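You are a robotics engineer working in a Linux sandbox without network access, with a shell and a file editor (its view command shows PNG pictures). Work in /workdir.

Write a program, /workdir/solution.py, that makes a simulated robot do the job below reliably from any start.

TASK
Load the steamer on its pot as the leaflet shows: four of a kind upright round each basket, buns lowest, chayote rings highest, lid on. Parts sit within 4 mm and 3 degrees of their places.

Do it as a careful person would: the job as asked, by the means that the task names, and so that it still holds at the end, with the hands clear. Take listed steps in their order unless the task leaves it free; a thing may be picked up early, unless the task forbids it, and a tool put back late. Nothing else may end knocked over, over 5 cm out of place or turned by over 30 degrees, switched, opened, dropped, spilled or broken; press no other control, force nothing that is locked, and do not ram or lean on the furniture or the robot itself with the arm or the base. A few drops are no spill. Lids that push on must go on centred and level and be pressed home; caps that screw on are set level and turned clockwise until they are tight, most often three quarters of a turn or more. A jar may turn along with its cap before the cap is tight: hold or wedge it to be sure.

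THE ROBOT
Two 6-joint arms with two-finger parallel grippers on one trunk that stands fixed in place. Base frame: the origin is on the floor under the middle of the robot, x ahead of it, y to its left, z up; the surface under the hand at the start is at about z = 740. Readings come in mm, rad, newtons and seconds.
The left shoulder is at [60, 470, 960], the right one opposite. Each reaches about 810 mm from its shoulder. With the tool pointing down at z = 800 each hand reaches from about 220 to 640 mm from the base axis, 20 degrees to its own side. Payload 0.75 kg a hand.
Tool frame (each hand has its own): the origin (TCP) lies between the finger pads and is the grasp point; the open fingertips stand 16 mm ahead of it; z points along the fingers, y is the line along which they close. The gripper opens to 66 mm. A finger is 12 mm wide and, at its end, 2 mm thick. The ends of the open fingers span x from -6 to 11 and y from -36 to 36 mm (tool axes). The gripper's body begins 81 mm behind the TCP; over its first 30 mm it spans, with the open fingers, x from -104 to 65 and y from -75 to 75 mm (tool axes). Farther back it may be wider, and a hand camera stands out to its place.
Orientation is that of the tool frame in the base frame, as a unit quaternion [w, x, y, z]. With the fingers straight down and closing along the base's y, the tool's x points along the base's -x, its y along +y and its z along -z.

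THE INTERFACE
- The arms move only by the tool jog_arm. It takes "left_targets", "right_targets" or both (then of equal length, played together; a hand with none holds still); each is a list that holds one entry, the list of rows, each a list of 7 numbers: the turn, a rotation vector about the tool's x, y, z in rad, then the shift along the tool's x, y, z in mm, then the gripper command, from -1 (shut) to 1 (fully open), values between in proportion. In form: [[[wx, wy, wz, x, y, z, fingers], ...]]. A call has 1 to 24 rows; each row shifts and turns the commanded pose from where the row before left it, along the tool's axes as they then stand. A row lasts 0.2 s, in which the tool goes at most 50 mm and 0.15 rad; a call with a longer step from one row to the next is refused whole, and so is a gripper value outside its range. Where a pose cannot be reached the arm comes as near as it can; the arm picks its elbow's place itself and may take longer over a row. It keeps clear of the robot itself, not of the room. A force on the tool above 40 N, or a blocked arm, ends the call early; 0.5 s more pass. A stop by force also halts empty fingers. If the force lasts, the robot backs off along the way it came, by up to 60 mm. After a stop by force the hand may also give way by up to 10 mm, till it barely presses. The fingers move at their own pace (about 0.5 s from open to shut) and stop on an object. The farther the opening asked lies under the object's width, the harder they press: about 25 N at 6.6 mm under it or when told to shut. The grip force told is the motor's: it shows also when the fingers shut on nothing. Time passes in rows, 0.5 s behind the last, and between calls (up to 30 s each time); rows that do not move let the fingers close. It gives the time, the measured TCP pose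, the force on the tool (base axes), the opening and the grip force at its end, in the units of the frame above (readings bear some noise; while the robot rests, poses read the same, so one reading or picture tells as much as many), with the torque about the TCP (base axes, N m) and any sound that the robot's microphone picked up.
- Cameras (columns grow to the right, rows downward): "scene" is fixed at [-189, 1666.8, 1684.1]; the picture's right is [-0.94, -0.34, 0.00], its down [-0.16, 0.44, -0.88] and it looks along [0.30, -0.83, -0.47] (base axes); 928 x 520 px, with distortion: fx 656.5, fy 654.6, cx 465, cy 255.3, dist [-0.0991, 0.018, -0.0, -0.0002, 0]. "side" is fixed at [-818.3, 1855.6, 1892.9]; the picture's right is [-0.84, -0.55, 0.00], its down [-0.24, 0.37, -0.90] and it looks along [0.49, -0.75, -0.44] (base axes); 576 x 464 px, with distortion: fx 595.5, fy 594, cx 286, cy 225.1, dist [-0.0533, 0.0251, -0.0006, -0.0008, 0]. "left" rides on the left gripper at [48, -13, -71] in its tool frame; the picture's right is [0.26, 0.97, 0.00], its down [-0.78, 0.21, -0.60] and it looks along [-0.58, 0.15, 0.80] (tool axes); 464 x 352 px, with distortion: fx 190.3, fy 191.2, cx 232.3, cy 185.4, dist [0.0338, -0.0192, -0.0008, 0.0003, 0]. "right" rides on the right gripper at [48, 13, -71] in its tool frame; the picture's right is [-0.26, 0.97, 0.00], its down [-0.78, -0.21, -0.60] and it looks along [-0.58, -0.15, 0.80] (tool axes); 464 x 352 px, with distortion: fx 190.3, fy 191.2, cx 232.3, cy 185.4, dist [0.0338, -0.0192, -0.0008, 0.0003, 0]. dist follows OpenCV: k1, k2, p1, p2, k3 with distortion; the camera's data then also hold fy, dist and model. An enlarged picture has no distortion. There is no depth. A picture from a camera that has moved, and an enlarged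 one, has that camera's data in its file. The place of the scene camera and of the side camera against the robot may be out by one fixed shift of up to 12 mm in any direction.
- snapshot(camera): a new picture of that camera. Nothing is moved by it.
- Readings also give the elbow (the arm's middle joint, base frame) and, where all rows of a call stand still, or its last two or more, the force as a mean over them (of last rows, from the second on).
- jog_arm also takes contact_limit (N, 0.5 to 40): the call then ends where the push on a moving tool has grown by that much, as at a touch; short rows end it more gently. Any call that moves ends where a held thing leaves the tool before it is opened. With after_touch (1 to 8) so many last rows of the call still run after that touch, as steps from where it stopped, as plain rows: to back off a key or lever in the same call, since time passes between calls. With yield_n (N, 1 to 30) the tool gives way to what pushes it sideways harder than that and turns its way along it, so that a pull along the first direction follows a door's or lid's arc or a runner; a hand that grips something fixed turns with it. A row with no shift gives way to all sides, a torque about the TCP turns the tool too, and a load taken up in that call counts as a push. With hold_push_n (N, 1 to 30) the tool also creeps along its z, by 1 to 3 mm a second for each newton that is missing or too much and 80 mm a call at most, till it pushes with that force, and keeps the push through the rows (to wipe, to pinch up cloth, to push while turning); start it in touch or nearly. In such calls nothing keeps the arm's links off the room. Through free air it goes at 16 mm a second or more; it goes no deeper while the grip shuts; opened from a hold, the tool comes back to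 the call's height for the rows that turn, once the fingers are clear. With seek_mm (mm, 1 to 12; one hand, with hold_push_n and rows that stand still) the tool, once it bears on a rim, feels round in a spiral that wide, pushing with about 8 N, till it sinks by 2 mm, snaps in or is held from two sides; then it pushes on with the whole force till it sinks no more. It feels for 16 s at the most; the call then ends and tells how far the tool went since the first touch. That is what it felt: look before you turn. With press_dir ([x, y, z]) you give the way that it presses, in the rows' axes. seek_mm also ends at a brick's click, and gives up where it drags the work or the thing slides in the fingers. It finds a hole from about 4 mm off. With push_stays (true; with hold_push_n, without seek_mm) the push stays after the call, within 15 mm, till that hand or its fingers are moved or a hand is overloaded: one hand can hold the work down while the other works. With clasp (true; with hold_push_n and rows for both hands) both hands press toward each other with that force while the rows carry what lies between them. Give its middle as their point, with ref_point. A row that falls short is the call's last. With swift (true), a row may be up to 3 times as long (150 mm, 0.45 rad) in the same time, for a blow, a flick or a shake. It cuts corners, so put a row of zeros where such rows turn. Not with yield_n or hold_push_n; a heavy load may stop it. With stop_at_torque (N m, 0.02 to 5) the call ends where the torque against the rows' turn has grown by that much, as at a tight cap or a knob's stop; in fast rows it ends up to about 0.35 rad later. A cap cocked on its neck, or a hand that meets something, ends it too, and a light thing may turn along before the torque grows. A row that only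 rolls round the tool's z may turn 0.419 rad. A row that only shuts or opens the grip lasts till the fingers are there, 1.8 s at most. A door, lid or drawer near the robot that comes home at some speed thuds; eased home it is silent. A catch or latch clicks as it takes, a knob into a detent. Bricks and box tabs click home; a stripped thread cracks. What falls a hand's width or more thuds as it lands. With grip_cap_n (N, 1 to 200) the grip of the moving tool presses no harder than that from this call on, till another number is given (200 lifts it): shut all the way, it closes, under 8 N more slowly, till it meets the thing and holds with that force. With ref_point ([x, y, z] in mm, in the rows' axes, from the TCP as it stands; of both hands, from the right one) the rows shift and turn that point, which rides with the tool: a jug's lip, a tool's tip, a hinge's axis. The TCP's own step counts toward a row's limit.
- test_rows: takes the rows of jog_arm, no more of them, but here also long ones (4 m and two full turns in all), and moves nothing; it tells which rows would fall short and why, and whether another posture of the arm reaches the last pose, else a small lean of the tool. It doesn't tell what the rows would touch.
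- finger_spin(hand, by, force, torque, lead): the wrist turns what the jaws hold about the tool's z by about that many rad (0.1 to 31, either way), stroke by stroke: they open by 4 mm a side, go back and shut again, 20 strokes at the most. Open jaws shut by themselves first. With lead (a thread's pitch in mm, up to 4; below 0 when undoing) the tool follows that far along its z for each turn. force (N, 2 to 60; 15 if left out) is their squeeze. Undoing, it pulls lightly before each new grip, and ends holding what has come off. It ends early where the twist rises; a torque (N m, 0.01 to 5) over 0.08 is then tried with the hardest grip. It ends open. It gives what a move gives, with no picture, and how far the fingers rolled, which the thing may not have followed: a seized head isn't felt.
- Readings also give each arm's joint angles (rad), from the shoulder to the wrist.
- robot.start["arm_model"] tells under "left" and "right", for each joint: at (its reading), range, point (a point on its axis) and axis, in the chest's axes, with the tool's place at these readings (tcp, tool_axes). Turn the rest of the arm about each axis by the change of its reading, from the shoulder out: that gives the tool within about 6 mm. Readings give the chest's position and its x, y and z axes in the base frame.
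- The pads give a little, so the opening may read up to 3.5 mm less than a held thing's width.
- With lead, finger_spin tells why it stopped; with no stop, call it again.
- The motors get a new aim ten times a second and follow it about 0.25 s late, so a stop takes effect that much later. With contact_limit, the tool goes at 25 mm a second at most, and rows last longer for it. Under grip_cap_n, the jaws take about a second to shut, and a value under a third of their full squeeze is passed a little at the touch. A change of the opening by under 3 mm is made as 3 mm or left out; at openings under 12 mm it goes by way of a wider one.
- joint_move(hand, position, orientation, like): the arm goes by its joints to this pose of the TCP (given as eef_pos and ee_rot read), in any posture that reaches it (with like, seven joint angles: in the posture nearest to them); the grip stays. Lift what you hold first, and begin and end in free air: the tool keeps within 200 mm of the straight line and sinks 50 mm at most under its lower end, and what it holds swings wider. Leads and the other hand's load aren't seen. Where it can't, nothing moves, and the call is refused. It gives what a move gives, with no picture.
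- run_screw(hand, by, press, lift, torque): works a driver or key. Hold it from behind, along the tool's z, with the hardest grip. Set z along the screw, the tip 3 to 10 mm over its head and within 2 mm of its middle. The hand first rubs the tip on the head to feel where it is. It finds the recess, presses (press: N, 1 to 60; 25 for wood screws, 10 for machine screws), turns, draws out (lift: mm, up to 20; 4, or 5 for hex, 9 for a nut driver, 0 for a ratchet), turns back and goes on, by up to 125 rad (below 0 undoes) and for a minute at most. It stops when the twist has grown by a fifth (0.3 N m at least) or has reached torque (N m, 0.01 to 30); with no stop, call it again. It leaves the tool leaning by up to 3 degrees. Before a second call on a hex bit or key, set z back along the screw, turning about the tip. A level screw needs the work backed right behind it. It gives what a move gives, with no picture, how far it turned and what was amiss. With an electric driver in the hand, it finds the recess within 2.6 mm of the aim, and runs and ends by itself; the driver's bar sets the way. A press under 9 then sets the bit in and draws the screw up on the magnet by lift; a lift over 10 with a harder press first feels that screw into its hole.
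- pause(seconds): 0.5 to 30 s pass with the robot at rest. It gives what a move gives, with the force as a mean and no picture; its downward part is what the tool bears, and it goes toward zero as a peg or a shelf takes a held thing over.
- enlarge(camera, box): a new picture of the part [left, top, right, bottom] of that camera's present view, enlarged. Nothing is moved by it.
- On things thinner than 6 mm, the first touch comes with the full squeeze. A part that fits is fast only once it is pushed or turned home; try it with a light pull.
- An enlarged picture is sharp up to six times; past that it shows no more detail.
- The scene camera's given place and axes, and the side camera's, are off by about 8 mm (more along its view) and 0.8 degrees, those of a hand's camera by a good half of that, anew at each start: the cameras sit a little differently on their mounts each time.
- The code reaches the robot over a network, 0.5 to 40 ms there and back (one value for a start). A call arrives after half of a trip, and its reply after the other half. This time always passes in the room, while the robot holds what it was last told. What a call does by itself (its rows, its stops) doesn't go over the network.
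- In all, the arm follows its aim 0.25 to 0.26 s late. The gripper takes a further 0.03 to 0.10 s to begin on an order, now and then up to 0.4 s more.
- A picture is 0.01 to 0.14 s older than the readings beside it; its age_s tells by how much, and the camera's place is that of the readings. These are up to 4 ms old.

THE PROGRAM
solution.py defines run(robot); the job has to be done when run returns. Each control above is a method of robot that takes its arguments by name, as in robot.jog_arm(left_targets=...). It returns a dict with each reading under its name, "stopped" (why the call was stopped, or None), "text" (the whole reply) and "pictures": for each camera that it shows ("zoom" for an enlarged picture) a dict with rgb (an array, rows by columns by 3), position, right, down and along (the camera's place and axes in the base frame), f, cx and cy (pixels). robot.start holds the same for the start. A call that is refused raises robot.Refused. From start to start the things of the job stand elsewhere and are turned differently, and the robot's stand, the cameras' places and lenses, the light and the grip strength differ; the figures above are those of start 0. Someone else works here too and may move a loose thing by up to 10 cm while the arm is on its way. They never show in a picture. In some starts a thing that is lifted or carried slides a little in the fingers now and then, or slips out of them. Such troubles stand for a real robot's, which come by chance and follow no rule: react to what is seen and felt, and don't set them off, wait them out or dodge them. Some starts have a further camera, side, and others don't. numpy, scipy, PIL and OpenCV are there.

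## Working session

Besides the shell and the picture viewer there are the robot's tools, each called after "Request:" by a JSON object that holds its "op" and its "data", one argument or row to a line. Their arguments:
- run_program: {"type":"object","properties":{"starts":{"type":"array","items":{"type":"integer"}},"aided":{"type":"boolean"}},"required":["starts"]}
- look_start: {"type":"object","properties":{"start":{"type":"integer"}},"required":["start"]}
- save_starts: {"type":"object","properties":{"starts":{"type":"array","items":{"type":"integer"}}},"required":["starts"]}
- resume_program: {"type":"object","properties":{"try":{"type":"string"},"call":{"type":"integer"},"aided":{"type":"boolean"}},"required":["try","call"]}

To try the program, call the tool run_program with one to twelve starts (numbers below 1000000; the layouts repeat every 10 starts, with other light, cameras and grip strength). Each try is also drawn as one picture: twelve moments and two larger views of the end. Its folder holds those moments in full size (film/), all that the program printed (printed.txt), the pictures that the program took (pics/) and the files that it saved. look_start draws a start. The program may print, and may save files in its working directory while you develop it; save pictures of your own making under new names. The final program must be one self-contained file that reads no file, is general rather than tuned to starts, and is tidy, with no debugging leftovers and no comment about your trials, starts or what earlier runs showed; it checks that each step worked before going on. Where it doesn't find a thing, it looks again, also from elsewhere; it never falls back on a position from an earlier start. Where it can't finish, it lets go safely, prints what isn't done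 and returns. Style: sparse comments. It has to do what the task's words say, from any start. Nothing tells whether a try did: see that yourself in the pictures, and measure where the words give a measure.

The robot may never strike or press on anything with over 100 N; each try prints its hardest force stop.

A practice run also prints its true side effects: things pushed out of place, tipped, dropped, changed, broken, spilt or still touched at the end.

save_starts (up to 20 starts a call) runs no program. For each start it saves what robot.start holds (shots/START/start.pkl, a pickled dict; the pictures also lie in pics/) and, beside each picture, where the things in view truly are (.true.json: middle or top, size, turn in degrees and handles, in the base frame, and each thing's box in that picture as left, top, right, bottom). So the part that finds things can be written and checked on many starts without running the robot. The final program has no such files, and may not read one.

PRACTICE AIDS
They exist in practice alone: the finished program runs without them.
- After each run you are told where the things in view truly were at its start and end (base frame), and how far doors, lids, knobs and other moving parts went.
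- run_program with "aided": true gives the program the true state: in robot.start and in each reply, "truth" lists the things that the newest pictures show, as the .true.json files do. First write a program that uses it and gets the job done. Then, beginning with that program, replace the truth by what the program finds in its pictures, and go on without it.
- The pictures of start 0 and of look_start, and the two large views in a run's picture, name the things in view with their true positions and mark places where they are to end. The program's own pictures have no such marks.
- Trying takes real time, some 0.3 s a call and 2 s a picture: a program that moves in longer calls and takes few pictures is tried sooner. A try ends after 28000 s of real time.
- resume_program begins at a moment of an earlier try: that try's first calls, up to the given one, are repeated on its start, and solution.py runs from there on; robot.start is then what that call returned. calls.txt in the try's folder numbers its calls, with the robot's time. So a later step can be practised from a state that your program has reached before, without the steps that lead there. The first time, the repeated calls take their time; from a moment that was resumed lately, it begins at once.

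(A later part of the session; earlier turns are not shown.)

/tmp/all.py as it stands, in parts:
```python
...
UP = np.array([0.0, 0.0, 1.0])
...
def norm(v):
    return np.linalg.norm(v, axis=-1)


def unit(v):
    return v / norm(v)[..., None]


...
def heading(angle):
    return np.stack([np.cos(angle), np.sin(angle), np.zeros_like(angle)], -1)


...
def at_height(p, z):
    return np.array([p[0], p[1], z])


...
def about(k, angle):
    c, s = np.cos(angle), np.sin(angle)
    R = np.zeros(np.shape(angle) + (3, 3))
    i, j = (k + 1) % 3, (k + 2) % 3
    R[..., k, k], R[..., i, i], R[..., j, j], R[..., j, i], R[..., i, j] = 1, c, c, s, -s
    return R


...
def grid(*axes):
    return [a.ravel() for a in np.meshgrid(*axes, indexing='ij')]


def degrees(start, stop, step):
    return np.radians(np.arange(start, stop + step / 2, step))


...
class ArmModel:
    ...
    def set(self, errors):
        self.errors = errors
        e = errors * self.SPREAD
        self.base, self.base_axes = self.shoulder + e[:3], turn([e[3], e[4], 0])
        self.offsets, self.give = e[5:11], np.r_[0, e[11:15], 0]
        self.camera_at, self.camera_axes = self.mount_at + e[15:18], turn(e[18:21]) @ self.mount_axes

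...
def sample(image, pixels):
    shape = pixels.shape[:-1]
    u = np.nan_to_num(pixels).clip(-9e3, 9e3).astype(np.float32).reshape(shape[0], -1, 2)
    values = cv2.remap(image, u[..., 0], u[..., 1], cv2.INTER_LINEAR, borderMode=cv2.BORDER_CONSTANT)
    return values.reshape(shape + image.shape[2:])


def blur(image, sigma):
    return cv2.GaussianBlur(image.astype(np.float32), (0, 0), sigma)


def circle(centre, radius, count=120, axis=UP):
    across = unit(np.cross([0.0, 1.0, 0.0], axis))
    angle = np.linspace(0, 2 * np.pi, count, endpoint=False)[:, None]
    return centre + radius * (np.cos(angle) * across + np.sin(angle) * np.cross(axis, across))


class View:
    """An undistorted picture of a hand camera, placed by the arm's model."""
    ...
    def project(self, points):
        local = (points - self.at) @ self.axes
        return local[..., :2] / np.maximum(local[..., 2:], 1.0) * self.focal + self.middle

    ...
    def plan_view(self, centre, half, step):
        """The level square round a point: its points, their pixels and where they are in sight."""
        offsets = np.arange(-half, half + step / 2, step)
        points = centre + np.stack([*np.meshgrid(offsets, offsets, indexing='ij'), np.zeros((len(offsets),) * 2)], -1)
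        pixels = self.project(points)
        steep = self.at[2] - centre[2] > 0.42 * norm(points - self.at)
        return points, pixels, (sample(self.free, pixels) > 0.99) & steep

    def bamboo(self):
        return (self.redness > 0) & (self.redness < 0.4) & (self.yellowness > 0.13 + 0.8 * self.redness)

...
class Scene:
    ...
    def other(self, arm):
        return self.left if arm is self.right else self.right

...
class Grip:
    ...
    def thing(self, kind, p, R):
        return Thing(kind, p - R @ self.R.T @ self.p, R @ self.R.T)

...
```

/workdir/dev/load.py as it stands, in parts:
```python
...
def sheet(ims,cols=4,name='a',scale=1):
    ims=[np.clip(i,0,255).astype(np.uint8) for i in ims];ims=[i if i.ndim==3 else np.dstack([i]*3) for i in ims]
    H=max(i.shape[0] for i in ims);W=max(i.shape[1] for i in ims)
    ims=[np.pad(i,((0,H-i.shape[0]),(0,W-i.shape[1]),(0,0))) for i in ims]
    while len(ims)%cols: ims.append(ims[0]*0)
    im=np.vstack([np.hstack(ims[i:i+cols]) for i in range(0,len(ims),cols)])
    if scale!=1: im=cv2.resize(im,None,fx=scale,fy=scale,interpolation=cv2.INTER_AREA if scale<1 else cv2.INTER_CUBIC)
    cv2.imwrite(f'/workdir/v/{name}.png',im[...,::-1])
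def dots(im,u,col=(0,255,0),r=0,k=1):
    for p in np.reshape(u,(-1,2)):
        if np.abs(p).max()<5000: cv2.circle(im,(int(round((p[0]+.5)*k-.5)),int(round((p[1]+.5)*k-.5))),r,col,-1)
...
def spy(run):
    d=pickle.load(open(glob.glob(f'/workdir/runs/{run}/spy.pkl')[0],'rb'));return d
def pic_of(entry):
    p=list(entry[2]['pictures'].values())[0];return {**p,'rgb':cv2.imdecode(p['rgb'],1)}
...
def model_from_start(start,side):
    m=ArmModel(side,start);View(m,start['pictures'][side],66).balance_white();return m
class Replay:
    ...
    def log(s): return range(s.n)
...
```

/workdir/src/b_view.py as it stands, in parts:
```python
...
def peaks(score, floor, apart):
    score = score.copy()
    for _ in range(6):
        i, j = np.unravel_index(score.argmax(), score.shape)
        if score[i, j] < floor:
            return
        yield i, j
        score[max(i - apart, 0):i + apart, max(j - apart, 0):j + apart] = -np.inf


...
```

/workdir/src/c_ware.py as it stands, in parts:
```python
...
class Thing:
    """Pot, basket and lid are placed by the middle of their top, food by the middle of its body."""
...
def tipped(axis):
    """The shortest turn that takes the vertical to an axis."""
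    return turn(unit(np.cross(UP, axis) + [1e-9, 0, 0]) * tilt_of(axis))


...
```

View /workdir/v/a.png

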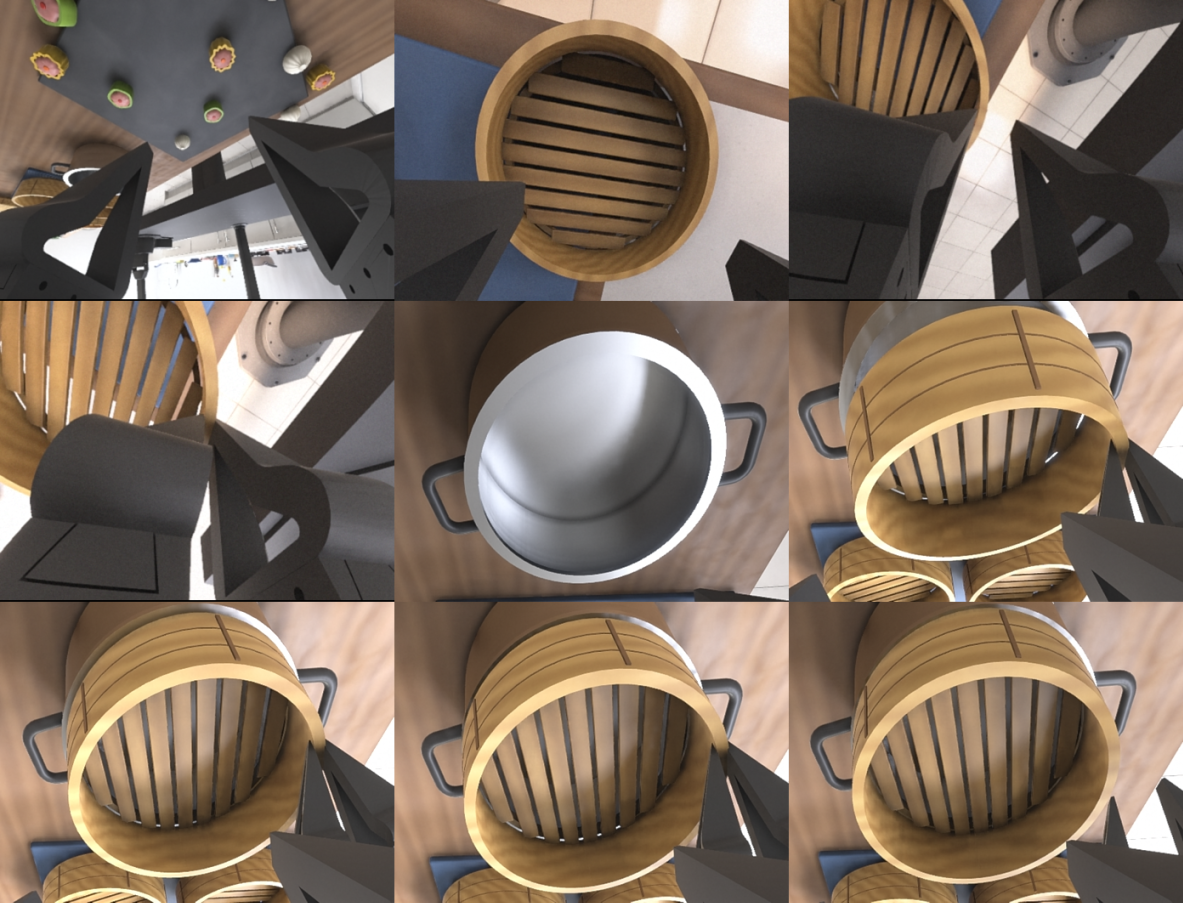

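```bash
cd /workdir; cat > /tmp/u17.py <<'E'
exec(open('/workdir/dev/load.py').read())
d=spy('009_start10');print(sorted({(tuple(t['centre']),t['yaw']) for e in d['log'] if isinstance(e[2],dict) for t in e[2].get('truth',[]) if 'pot' in t['name']}))
ims=[]
for s in (4,9):
    d=spy(f'013_start{s}');ims+=[pic_of(d['log'][n[0]])['rgb'] for n in d['notes'] if n[1]=='lid']
sheet(ims,3,scale=.85)
E
python3 /tmp/u17.py; grep -h "pot middle" runs/009_start10/*.txt | head -2 | cut -c1-200
```

```text
[((466.0, 77.0, 775.0), -11.0)]
```

View /workdir/v/a.png

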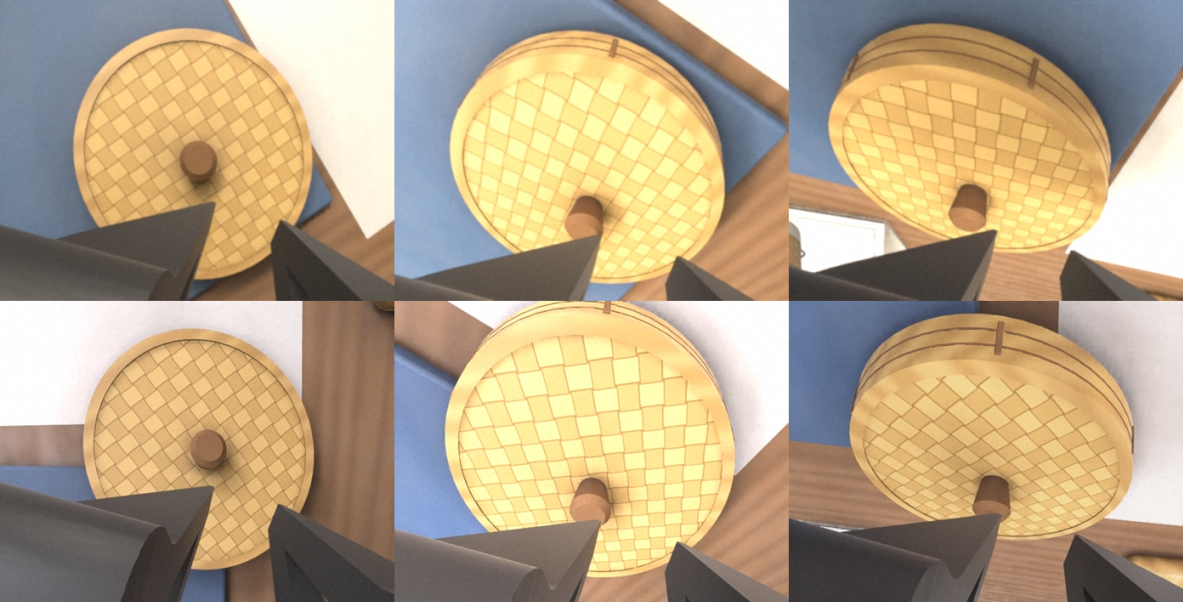

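```bash
cd /workdir; cat >> dev/load.py <<'E'
def cal_of(d,side,w=None):
    m=model_from_start(d['start'],side);m.set([n for n in d['notes'] if n[1]=='cal'][-1][2+(side=='right')]);return m
def width_at(d,n,side):
    return [e[2][side+'_gripper_width'] for e in d['log'][:n] if isinstance(e[2],dict) and side+'_gripper_width' in e[2]][-1]
def view_at(d,n,m):
    side=d['log'][n][1]['camera'];return View(m,pic_of(d['log'][n]),width_at(d,n,side))
E
cat > /tmp/u18.py <<'E'
exec(open('/workdir/dev/load.py').read())
from scipy.optimize import minimize
ims=[]
for s in (4,9):
    d=spy(f'013_start{s}');m=cal_of(d,'left');N=[n for n in d['notes'] if n[1]=='lid'];V=[view_at(d,n[0],m) for n in N];c=N[0][2]
    v=V[0];P,px,seen=v.plan_view(at_height(c,775),110,1.);r=np.hypot(*np.mgrid[-90:91,-90:91])
    b=sample(v.bamboo().astype(np.float32),px)*seen;sc=fftconvolve(b,1.*((r<75)&(r>60))-1.*((r>=75)&(r<86)),'same');c=P.reshape(-1,3)[sc.argmax()]
    def tex(v,c,z,h=55,st=.6):
        P,px,seen=v.plan_view(at_height(c,z),h,st);g=np.log(sample(v.rgb[...,1],px)+5);seen&=norm((P-c)[...,:2])>25;return (blur(g,1)-blur(g,12))*blur(seen,8)**4*seen
    Z=np.arange(765,785,.5);cs=[[np.corrcoef(tex(V[0],c,z).ravel(),tex(w,c,z).ravel())[0,1] for z in Z] for w in V[1:]];print(s,c,Z[np.argmax(cs,1)],np.max(cs,1))
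    z=Z[np.argmax(np.sum(cs,0))];t=tex(V[0],c,z,60,.6);F=np.abs(np.fft.fft2(t,(4096,4096)));f=np.fft.fftfreq(4096,.6);i,j=np.unravel_index(F.argmax(),F.shape);print(' period',1/np.hypot(f[i],f[j]),'a',1/np.hypot(f[i],f[j])/2**.5)
    yaw=np.arctan2(f[j],f[i])+np.pi/4
    for v in V:
        o=np.arange(-90,90,.45);P=at_height(c,z)+np.stack([*np.meshgrid(o,o,indexing='ij'),0*o[:,None]+0*o],-1)@about(2,yaw).T;im=sample(v.rgb,v.project(P)).astype(np.uint8).copy()
        cv2.circle(im,(200,200),167,(255,0,0));cv2.circle(im,(200,200),2,(255,0,0));ims.append(im)
    # knob by triangulating brown blob
sheet(ims,3)
E
python3 /tmp/u18.py
```

```text
4 [528. 537. 775.] [777.5 778.5] [0.77 0.58]
 period 14.288130610974328 a 10.103234045499034
9 [625. 456. 775.] [769.5 770.5] [0.52 0.2 ]
 period 13.344505427420529 a 9.435990279309744
```

View /workdir/v/a.png

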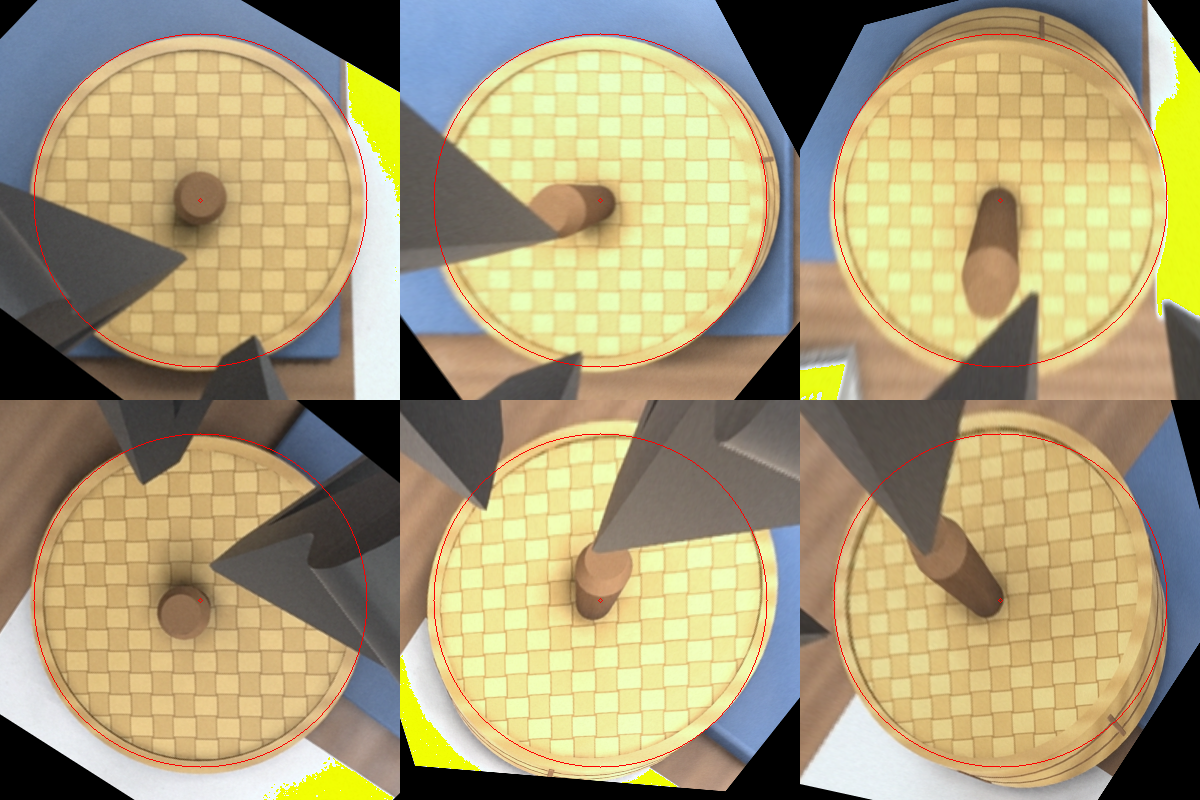

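```bash
cd /workdir; cat > /tmp/u19.py <<'E'
exec(open('/workdir/dev/load.py').read())
ims=[]
for s in (4,9):
    d=spy(f'013_start{s}');m=cal_of(d,'right')
    for n in d['notes']:
        if n[1]=='food':
            v=view_at(d,n[0],m);im=v.rgb.clip(0,255).astype(np.uint8).copy();dots(im,v.project(np.array(n[2]['centre'])),(255,0,0),3);cv2.putText(im,'%d'%n[2]['tilt'],(5,40),0,1.3,(255,0,0),2);ims.append(im[:352,56:408])
sheet(ims,8,scale=.46)
E
python3 /tmp/u19.py
```

```text
(no output)
```

View /workdir/v/a.png

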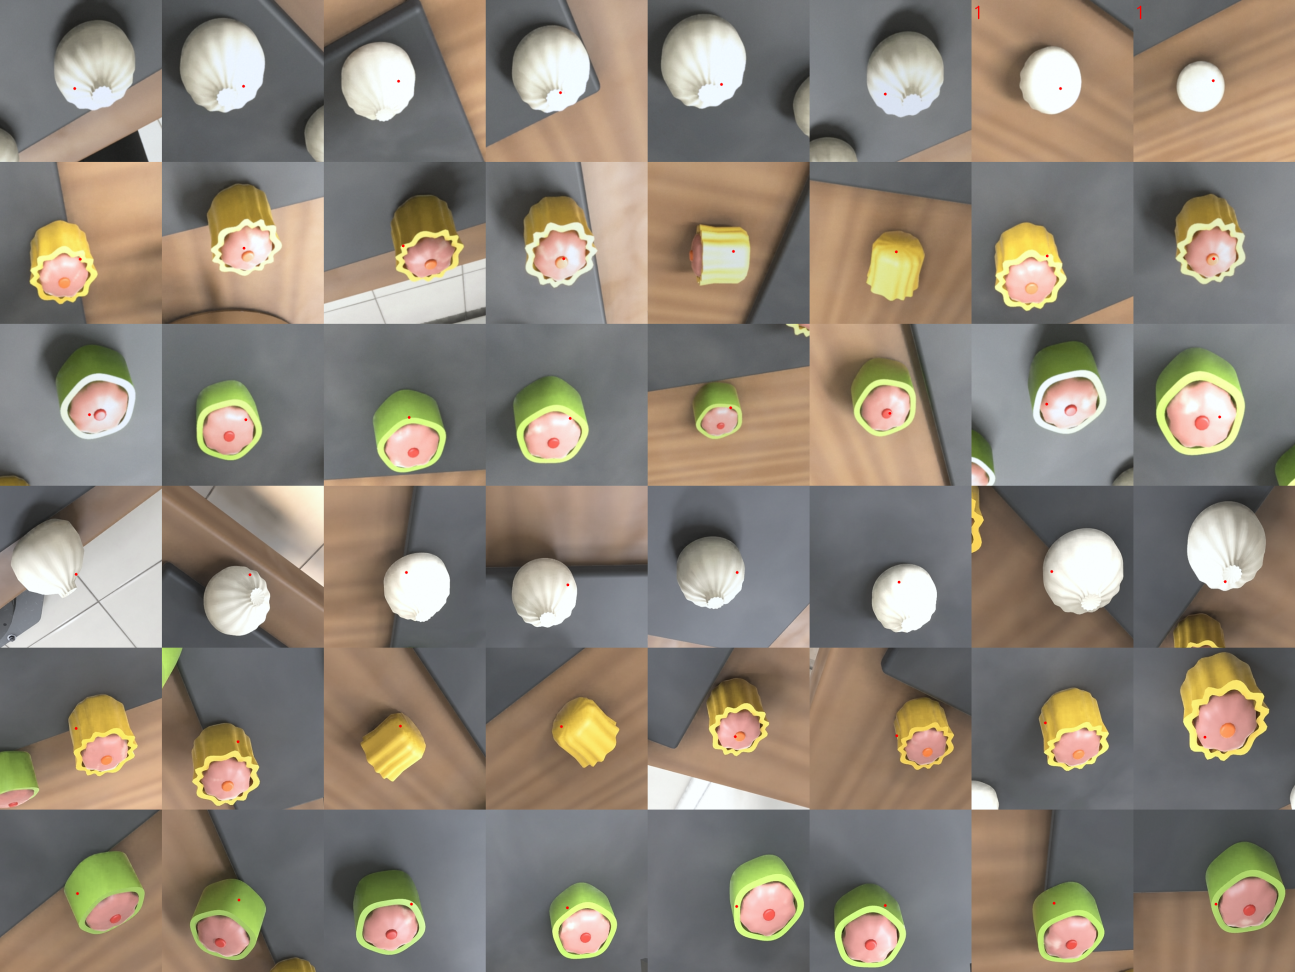

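```bash
cd /workdir; git init -q 2>/dev/null; mv src/c_ware.py src/c_a_ware.py 2>/dev/null; cat > src/c_b_food.py <<'E'


# ---------------------------------------------------------------- food

@dataclass
class Food:
    """Measures of one kind; profile holds (radius, height) pairs, heights counted from its middle."""
    profile: np.ndarray
    width: float
    grip: float
    dot: float = 0.0

    @property
    def foot(self):
        return -self.profile[0, 1]

    def extent(self, rise):
        """How far the body reaches along directions with this part along its axis."""
        return (np.sqrt(1 - rise.clip(-1, 1)[..., None] ** 2) * self.profile[:, 0] + rise[..., None] * self.profile[:, 1]).max(-1)


FOODS = {
    'bun': Food(np.array([[10, -15], [14.5, -12], [17, -6], [16.5, -1], [13, 5], [3.5, 15]]), 34.0, -4.0),
    'dumpling': Food(np.array([[11, -16], [13.5, -13], [15.3, 11], [2.5, 16]]), 30.0, 6.0, 15.0),
    'chayote': Food(np.array([[15.5, -13.3], [16.3, -11], [16.3, 9.5], [2.5, 13.5]]), 33.0, 4.0, 12.5),
}


def ramp(value, low, high):
    return np.clip((value - low) / (high - low), 0, 1)


def colour_maps(view, kind, pixels):
    """A map that is high on this kind of food, and one that is high on the filling."""
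    red, yellow, rgb = sample(view.redness, pixels), sample(view.yellowness, pixels), sample(view.rgb, pixels)
    if kind == 'bun':
        return 1.6 * np.log(rgb[..., 2] + 10) - ramp(np.abs(red) + yellow, 0.15, 0.45), 0 * red
    filling = ramp(red - yellow, 0.08, 0.18) * ramp(red, 0.08, 0.16)
    if kind == 'chayote':
        return ramp(-red, -0.04, 0.05) * ramp(yellow, 0.08, 0.2), filling
    return ramp(yellow - red, 0.2, 0.45) * ramp(red, -0.06, 0.0), filling


def disc(inner, outer, step):
    radius = np.hypot(*np.mgrid[-outer:outer + step / 2:step, -outer:outer + step / 2:step])
    kernel = (radius >= inner) & (radius <= outer)
    return kernel.astype(np.float32) / kernel.sum()


def spot_food(view, centre, half):
    """Rough places of the food in a level square."""
    points, pixels, seen = view.plan_view(centre, half, 2.0)
    whole = cv2.filter2D(seen.astype(np.float32), -1, disc(0, 20, 2)) > 0.97
    ring = np.round(circle(np.zeros(3), 16, 12)[:, :2]).astype(int)
    found = []
    for kind in FOODS:
        body, filling = colour_maps(view, kind, pixels)
        inside = cv2.filter2D(body, -1, disc(0, 12 if kind == 'bun' else 18, 2))
        around = np.sort([np.roll(np.where(seen, blur(body, 1.5), np.median(body[seen]) if seen.any() else 0), shift, (0, 1))
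                          for shift in ring], 0)[-4]
        score = (inside - around) * whole
        if kind == 'bun':
            colour = cv2.filter2D(sample(np.abs(view.redness) + np.abs(view.yellowness), pixels), -1, disc(0, 10, 2))
            score *= 0.45 * (colour < 0.24)
        else:
            score += 0.6 * np.minimum(cv2.filter2D(filling, -1, disc(0, 18, 2)), score.clip(0))
        found += [(score[i, j], Thing(kind, points[i, j], np.eye(3))) for i, j in peaks(score, 0.25, 13)]
    found.sort(key=lambda pair: -pair[0])
    return [thing for k, (_, thing) in enumerate(found) if all(norm(thing.at - other.at) > 24 for _, other in found[:k])]


@dataclass
class Outline:
    """What one view shows of a piece of food: rays to its edge, to its filling and to the dot on it."""
    view: View
    middle: np.ndarray
    rays: np.ndarray
    tried: int
    filling: np.ndarray = None
    dot: np.ndarray = None


def outline(view, kind, near, reach):
    step, half = 0.4, 28.0 + reach
    across = tipped(unit(view.at - near))[:, :2]
    offsets = np.arange(-half, half + step / 2, step)
    flat = np.stack(np.meshgrid(offsets, offsets), -1)
    pixels = view.project(near + flat @ across.T)
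    free = sample(view.free, pixels)
    body, filling = colour_maps(view, kind, pixels)
    rgb = sample(view.rgb, pixels)
    inside = cv2.filter2D(np.where(free > 0.99, np.maximum(body, filling), body.mean()), -1, disc(0, 17, step))
    middle = flat.reshape(-1, 2)[np.where(norm(flat) <= reach, inside - 2e-4 * norm(flat) ** 2, -np.inf).argmax()]
    if kind != 'bun':
        body = np.maximum(np.maximum(body, filling), ramp(rgb.min(-1), 195, 225))

    def ray(spot):
        return unit(near + spot @ across.T - view.at)

    radii = np.arange(8.0, 27.0, step / 2)
    spokes = middle + heading(degrees(0, 354, 6))[:, None, :2] * radii[:, None]
    falls = -gaussian_filter1d(sample(blur(body, 0.8), (spokes + half) / step), 2, axis=1, order=1) * 5
    best = (falls.clip(0, 0.5) * (1 + 0.04 * radii) + 0.2 * falls).argmax(1)
    rows, open_view = np.arange(len(best)), sample(free, (spokes + half) / step) > 0.99
    in_sight = open_view[:, radii < 19].all(1)
    good = in_sight & open_view[rows, np.minimum(best + 4, len(radii) - 1)] & (falls[rows, best] > 0.15)
    found = Outline(view, ray(middle), ray(spokes[rows, best][good]), in_sight.sum())
    filling = filling * (norm(flat - middle) < 21) * (free > 0.99)
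    area = filling.sum() * step ** 2
    if area > 25:
        centre = np.tensordot(filling, flat) / filling.sum()
        found.filling = ray(centre)
        warmth = np.log((rgb[..., 0] + 10) / (rgb[..., 2] + 10))
        ring = np.sort([np.roll(blur(warmth, 1.5), shift, (0, 1)) for shift in circle(np.zeros(3), 11, 8)[:, :2].round().astype(int)], 0)
        score = (blur(warmth, 3) - ring[-2]) * (norm(flat - centre) < 7)
        if area > 130 and score.max() > 0.08:
            weights = (score - score.max() / 2).clip(0) * (norm(flat - flat.reshape(-1, 2)[score.argmax()]) < 4)
            found.dot = ray(np.tensordot(weights, flat) / weights.sum())
    return found


def all_directions(count):
    k = np.arange(count)
    z = 1 - 2 * k / (count - 1)
    return heading(2.39996 * k) * np.sqrt(1 - z * z)[:, None] + z[:, None] * UP


def fit_food(kind, outlines, near, firm, axis, sure, ground=None):
    """The pose that best explains the outlines, and the share of their edge that it fits.

    firm weighs the distance from near, sure the turn away from axis; the piece rests on ground if that is given.
    """
    food, fans, eyes, spots = FOODS[kind], [], [], []
    for seen in outlines:
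        outward = unit(seen.rays * (seen.rays @ seen.middle)[:, None] - seen.middle)
        swing = degrees(-48, 48, 8)[:, None]
        fans.append(outward[:, None] * np.cos(swing) + np.cross(seen.rays, outward)[:, None] * np.sin(swing))
        eyes.append(np.tile(seen.view.at, (len(seen.rays), 1)))
        for ray, height, weight in ((seen.filling, food.dot - 3, 0.7), (seen.dot, food.dot, 3.0)):
            if ray is not None:
                spots += [(normal, normal @ seen.view.at, height, weight) for normal in tipped(ray)[:, :2].T]
    fans = np.concatenate(fans)
    if len(fans) < 12:
        return None, 0.0
    levels = (fans * np.concatenate(eyes)[:, None]).sum(-1)
    fixed = [(row / norm(row), row @ near / norm(row), 0, norm(row)) for row in firm]
    normals, offsets, heights, weights = (np.array(column) for column in zip(*spots, *fixed))
    soft = np.arange(len(weights)) < len(spots)
    axes, centre = np.vstack([axis, all_directions(160)]), near
    for spread in (0.15, 0.05, 0.017, 0.0):
        reaches = levels - food.extent(np.einsum('ai,rki->ark', axes, fans))
        goals = offsets - heights * (axes @ normals.T)
        if ground is not None:
            goals[:, -1] = ground + food.extent(-axes[:, 2])
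        centres = np.tile(centre, (len(axes), 1))
        for scale in (4, 2, 1, 1):
            gaps = reaches - np.einsum('ai,rki->ark', centres, fans)
            rows = np.concatenate([fans[np.arange(len(fans)), gaps.argmax(-1)], np.tile(normals, (len(axes), 1, 1))], 1)
            misses = np.c_[gaps.max(-1), goals - centres @ normals.T]
            scales = np.r_[np.full(len(fans), scale), np.where(soft, 3 * scale / weights, 1e3)]
            trust = np.r_[np.ones(len(fans)), weights ** 2] / (1 + (misses / scales) ** 2)
            weighted = np.swapaxes(rows * trust[..., None], 1, 2)
            centres = centres + np.linalg.solve(weighted @ rows, weighted @ misses[..., None])[..., 0]
        costs = (np.r_[np.ones(len(fans)), weights ** 2] * scales ** 2 * np.log1p((misses / scales) ** 2)).sum(1)
        costs += np.minimum(sure * (1 - axes @ axis), sure / 10)
        for seen in outlines if food.dot else []:
            facing = -axes @ seen.middle
            costs += 40 * ramp(facing, 0.1, 0.5) if seen.filling is None else 40 * ramp(-facing, 0.2, 0.5)
        best = costs.argmin()
        centre, top = centres[best], axes[best]
        axes = unit(top + spread * np.stack(grid(*[np.arange(-2, 3)] * 2), -1) @ tipped(top)[:, :2].T)
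    share = (np.abs(misses[best, :len(fans)]) < 1.6).sum() / sum(seen.tried for seen in outlines)
    return Thing(kind, centre, tipped(top)), share
E
sed -i 's/for _ in range(6):/for _ in range(8):/' src/b_view.py
cat > /tmp/u20.py <<'E'
exec(open('/workdir/dev/load.py').read())
KN=lambda t:'bun' if 'bun' in t['name'] else 'dumpling' if 'dump' in t['name'] else 'chayote'
def draw(o,th=None):
    v=o.view;im=v.rgb.clip(0,255).astype(np.uint8).copy();dots(im,v.project(v.at+o.rays*100),(255,0,255),2)
    if o.dot is not None: dots(im,v.project(v.at+o.dot*100),(0,0,255),4)
    if th is not None:
        P=np.concatenate([circle(th.at+z*th.axes[:,2],r,40,th.axes[:,2]) for r,z in FOODS[th.kind].profile]);cv2.polylines(im,[cv2.convexHull(v.project(P).round().astype(np.int32))],True,(0,255,255),1)
    u=v.project(v.at+o.middle*100).astype(int);return np.pad(im,((130,130),(130,130),(0,0)))[max(u[1],0):u[1]+260,max(u[0],0):u[0]+260]
if __name__=='__main__':
  ims=[];D=[]
  for s in (4,9):
    d=spy(f'013_start{s}');m=cal_of(d,'right');N=[n for n in d['notes'] if n[1]=='food']
    for a,b in zip(N[::2],N[1::2]):
        t=a[2];c=np.array(t['centre']);k=KN(t);t0=time.time();O=[outline(view_at(d,n[0],m),k,c,22) for n in(a,b)]
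        th,sh=fit_food(k,O,c,np.eye(3)*.02,UP,0);print(s,k,th.at-c,'tilt %d/%d share %.2f'%(np.degrees(th.tilt),t['tilt'],sh),[o.dot is not None for o in O],'%.2f'%(time.time()-t0));ims+=[draw(o,th) for o in O];D.append((s,t,O,th))
  sheet(ims,8,scale=.62);pickle.dump(D,open('/tmp/D.pkl','wb'))
E
python3 /tmp/u20.py
```

```text
4 bun [  3.03 -12.12   1.97] tilt 20/0 share 0.84 [False, False] 0.12
4 bun [ 1.15 -9.06 -6.91] tilt 152/0 share 0.93 [False, False] 0.10
4 bun [  3.21 -11.48   1.72] tilt 21/0 share 0.84 [False, False] 0.10
4 bun [-1.06 -9.42  1.62] tilt 144/131 share 0.97 [False, False] 0.10
4 dumpling [  0.02 -10.19  -0.57] tilt 3/0 share 0.87 [True, True] 0.11
4 dumpling [  1.57 -11.     1.66] tilt 0/0 share 0.86 [True, True] 0.11
4 dumpling [ 1.54 -9.37  2.92] tilt 85/89 share 0.85 [False, False] 0.11
4 dumpling [  1.54 -11.05  -1.05] tilt 3/0 share 0.68 [True, True] 0.12
4 chayote [  1.23 -11.08   0.61] tilt 4/0 share 0.78 [True, True] 0.11
4 chayote [ 0.96 -9.71  2.14] tilt 4/0 share 0.68 [True, True] 0.11
4 chayote [  1.02 -10.07   2.26] tilt 3/0 share 0.93 [True, True] 0.11
4 chayote [  1.69 -11.64   1.66] tilt 1/0 share 0.84 [True, True] 0.12
9 bun [ 4.95 -4.37 13.19] tilt 91/48 share 0.47 [False, False] 0.09
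9 bun [11.39  3.03  3.08] tilt 31/0 share 0.88 [False, False] 0.11
9 bun [8.87 5.08 0.38] tilt 37/0 share 0.84 [False, False] 0.10
9 bun [13.37  6.42 -4.86] tilt 149/0 share 0.83 [False, False] 0.10
9 dumpling [11.1   9.32  0.43] tilt 2/0 share 0.95 [True, True] 0.11
9 dumpling [13.33  8.25  2.29] tilt 86/89 share 0.95 [False, False] 0.10
9 dumpling [13.01  7.6   2.99] tilt 2/0 share 0.99 [True, True] 0.11
9 dumpling [12.35  8.5   2.12] tilt 3/0 share 0.97 [True, True] 0.12
9 chayote [10.84  8.31  1.64] tilt 25/24 share 0.95 [True, True] 0.12
9 chayote [10.65  6.83  1.41] tilt 3/0 share 0.85 [True, True] 0.12
9 chayote [11.75  7.51  1.95] tilt 5/0 share 0.85 [True, True] 0.12
9 chayote [12.83  7.58  2.95] tilt 3/0 share 0.93 [True, True] 0.12
```

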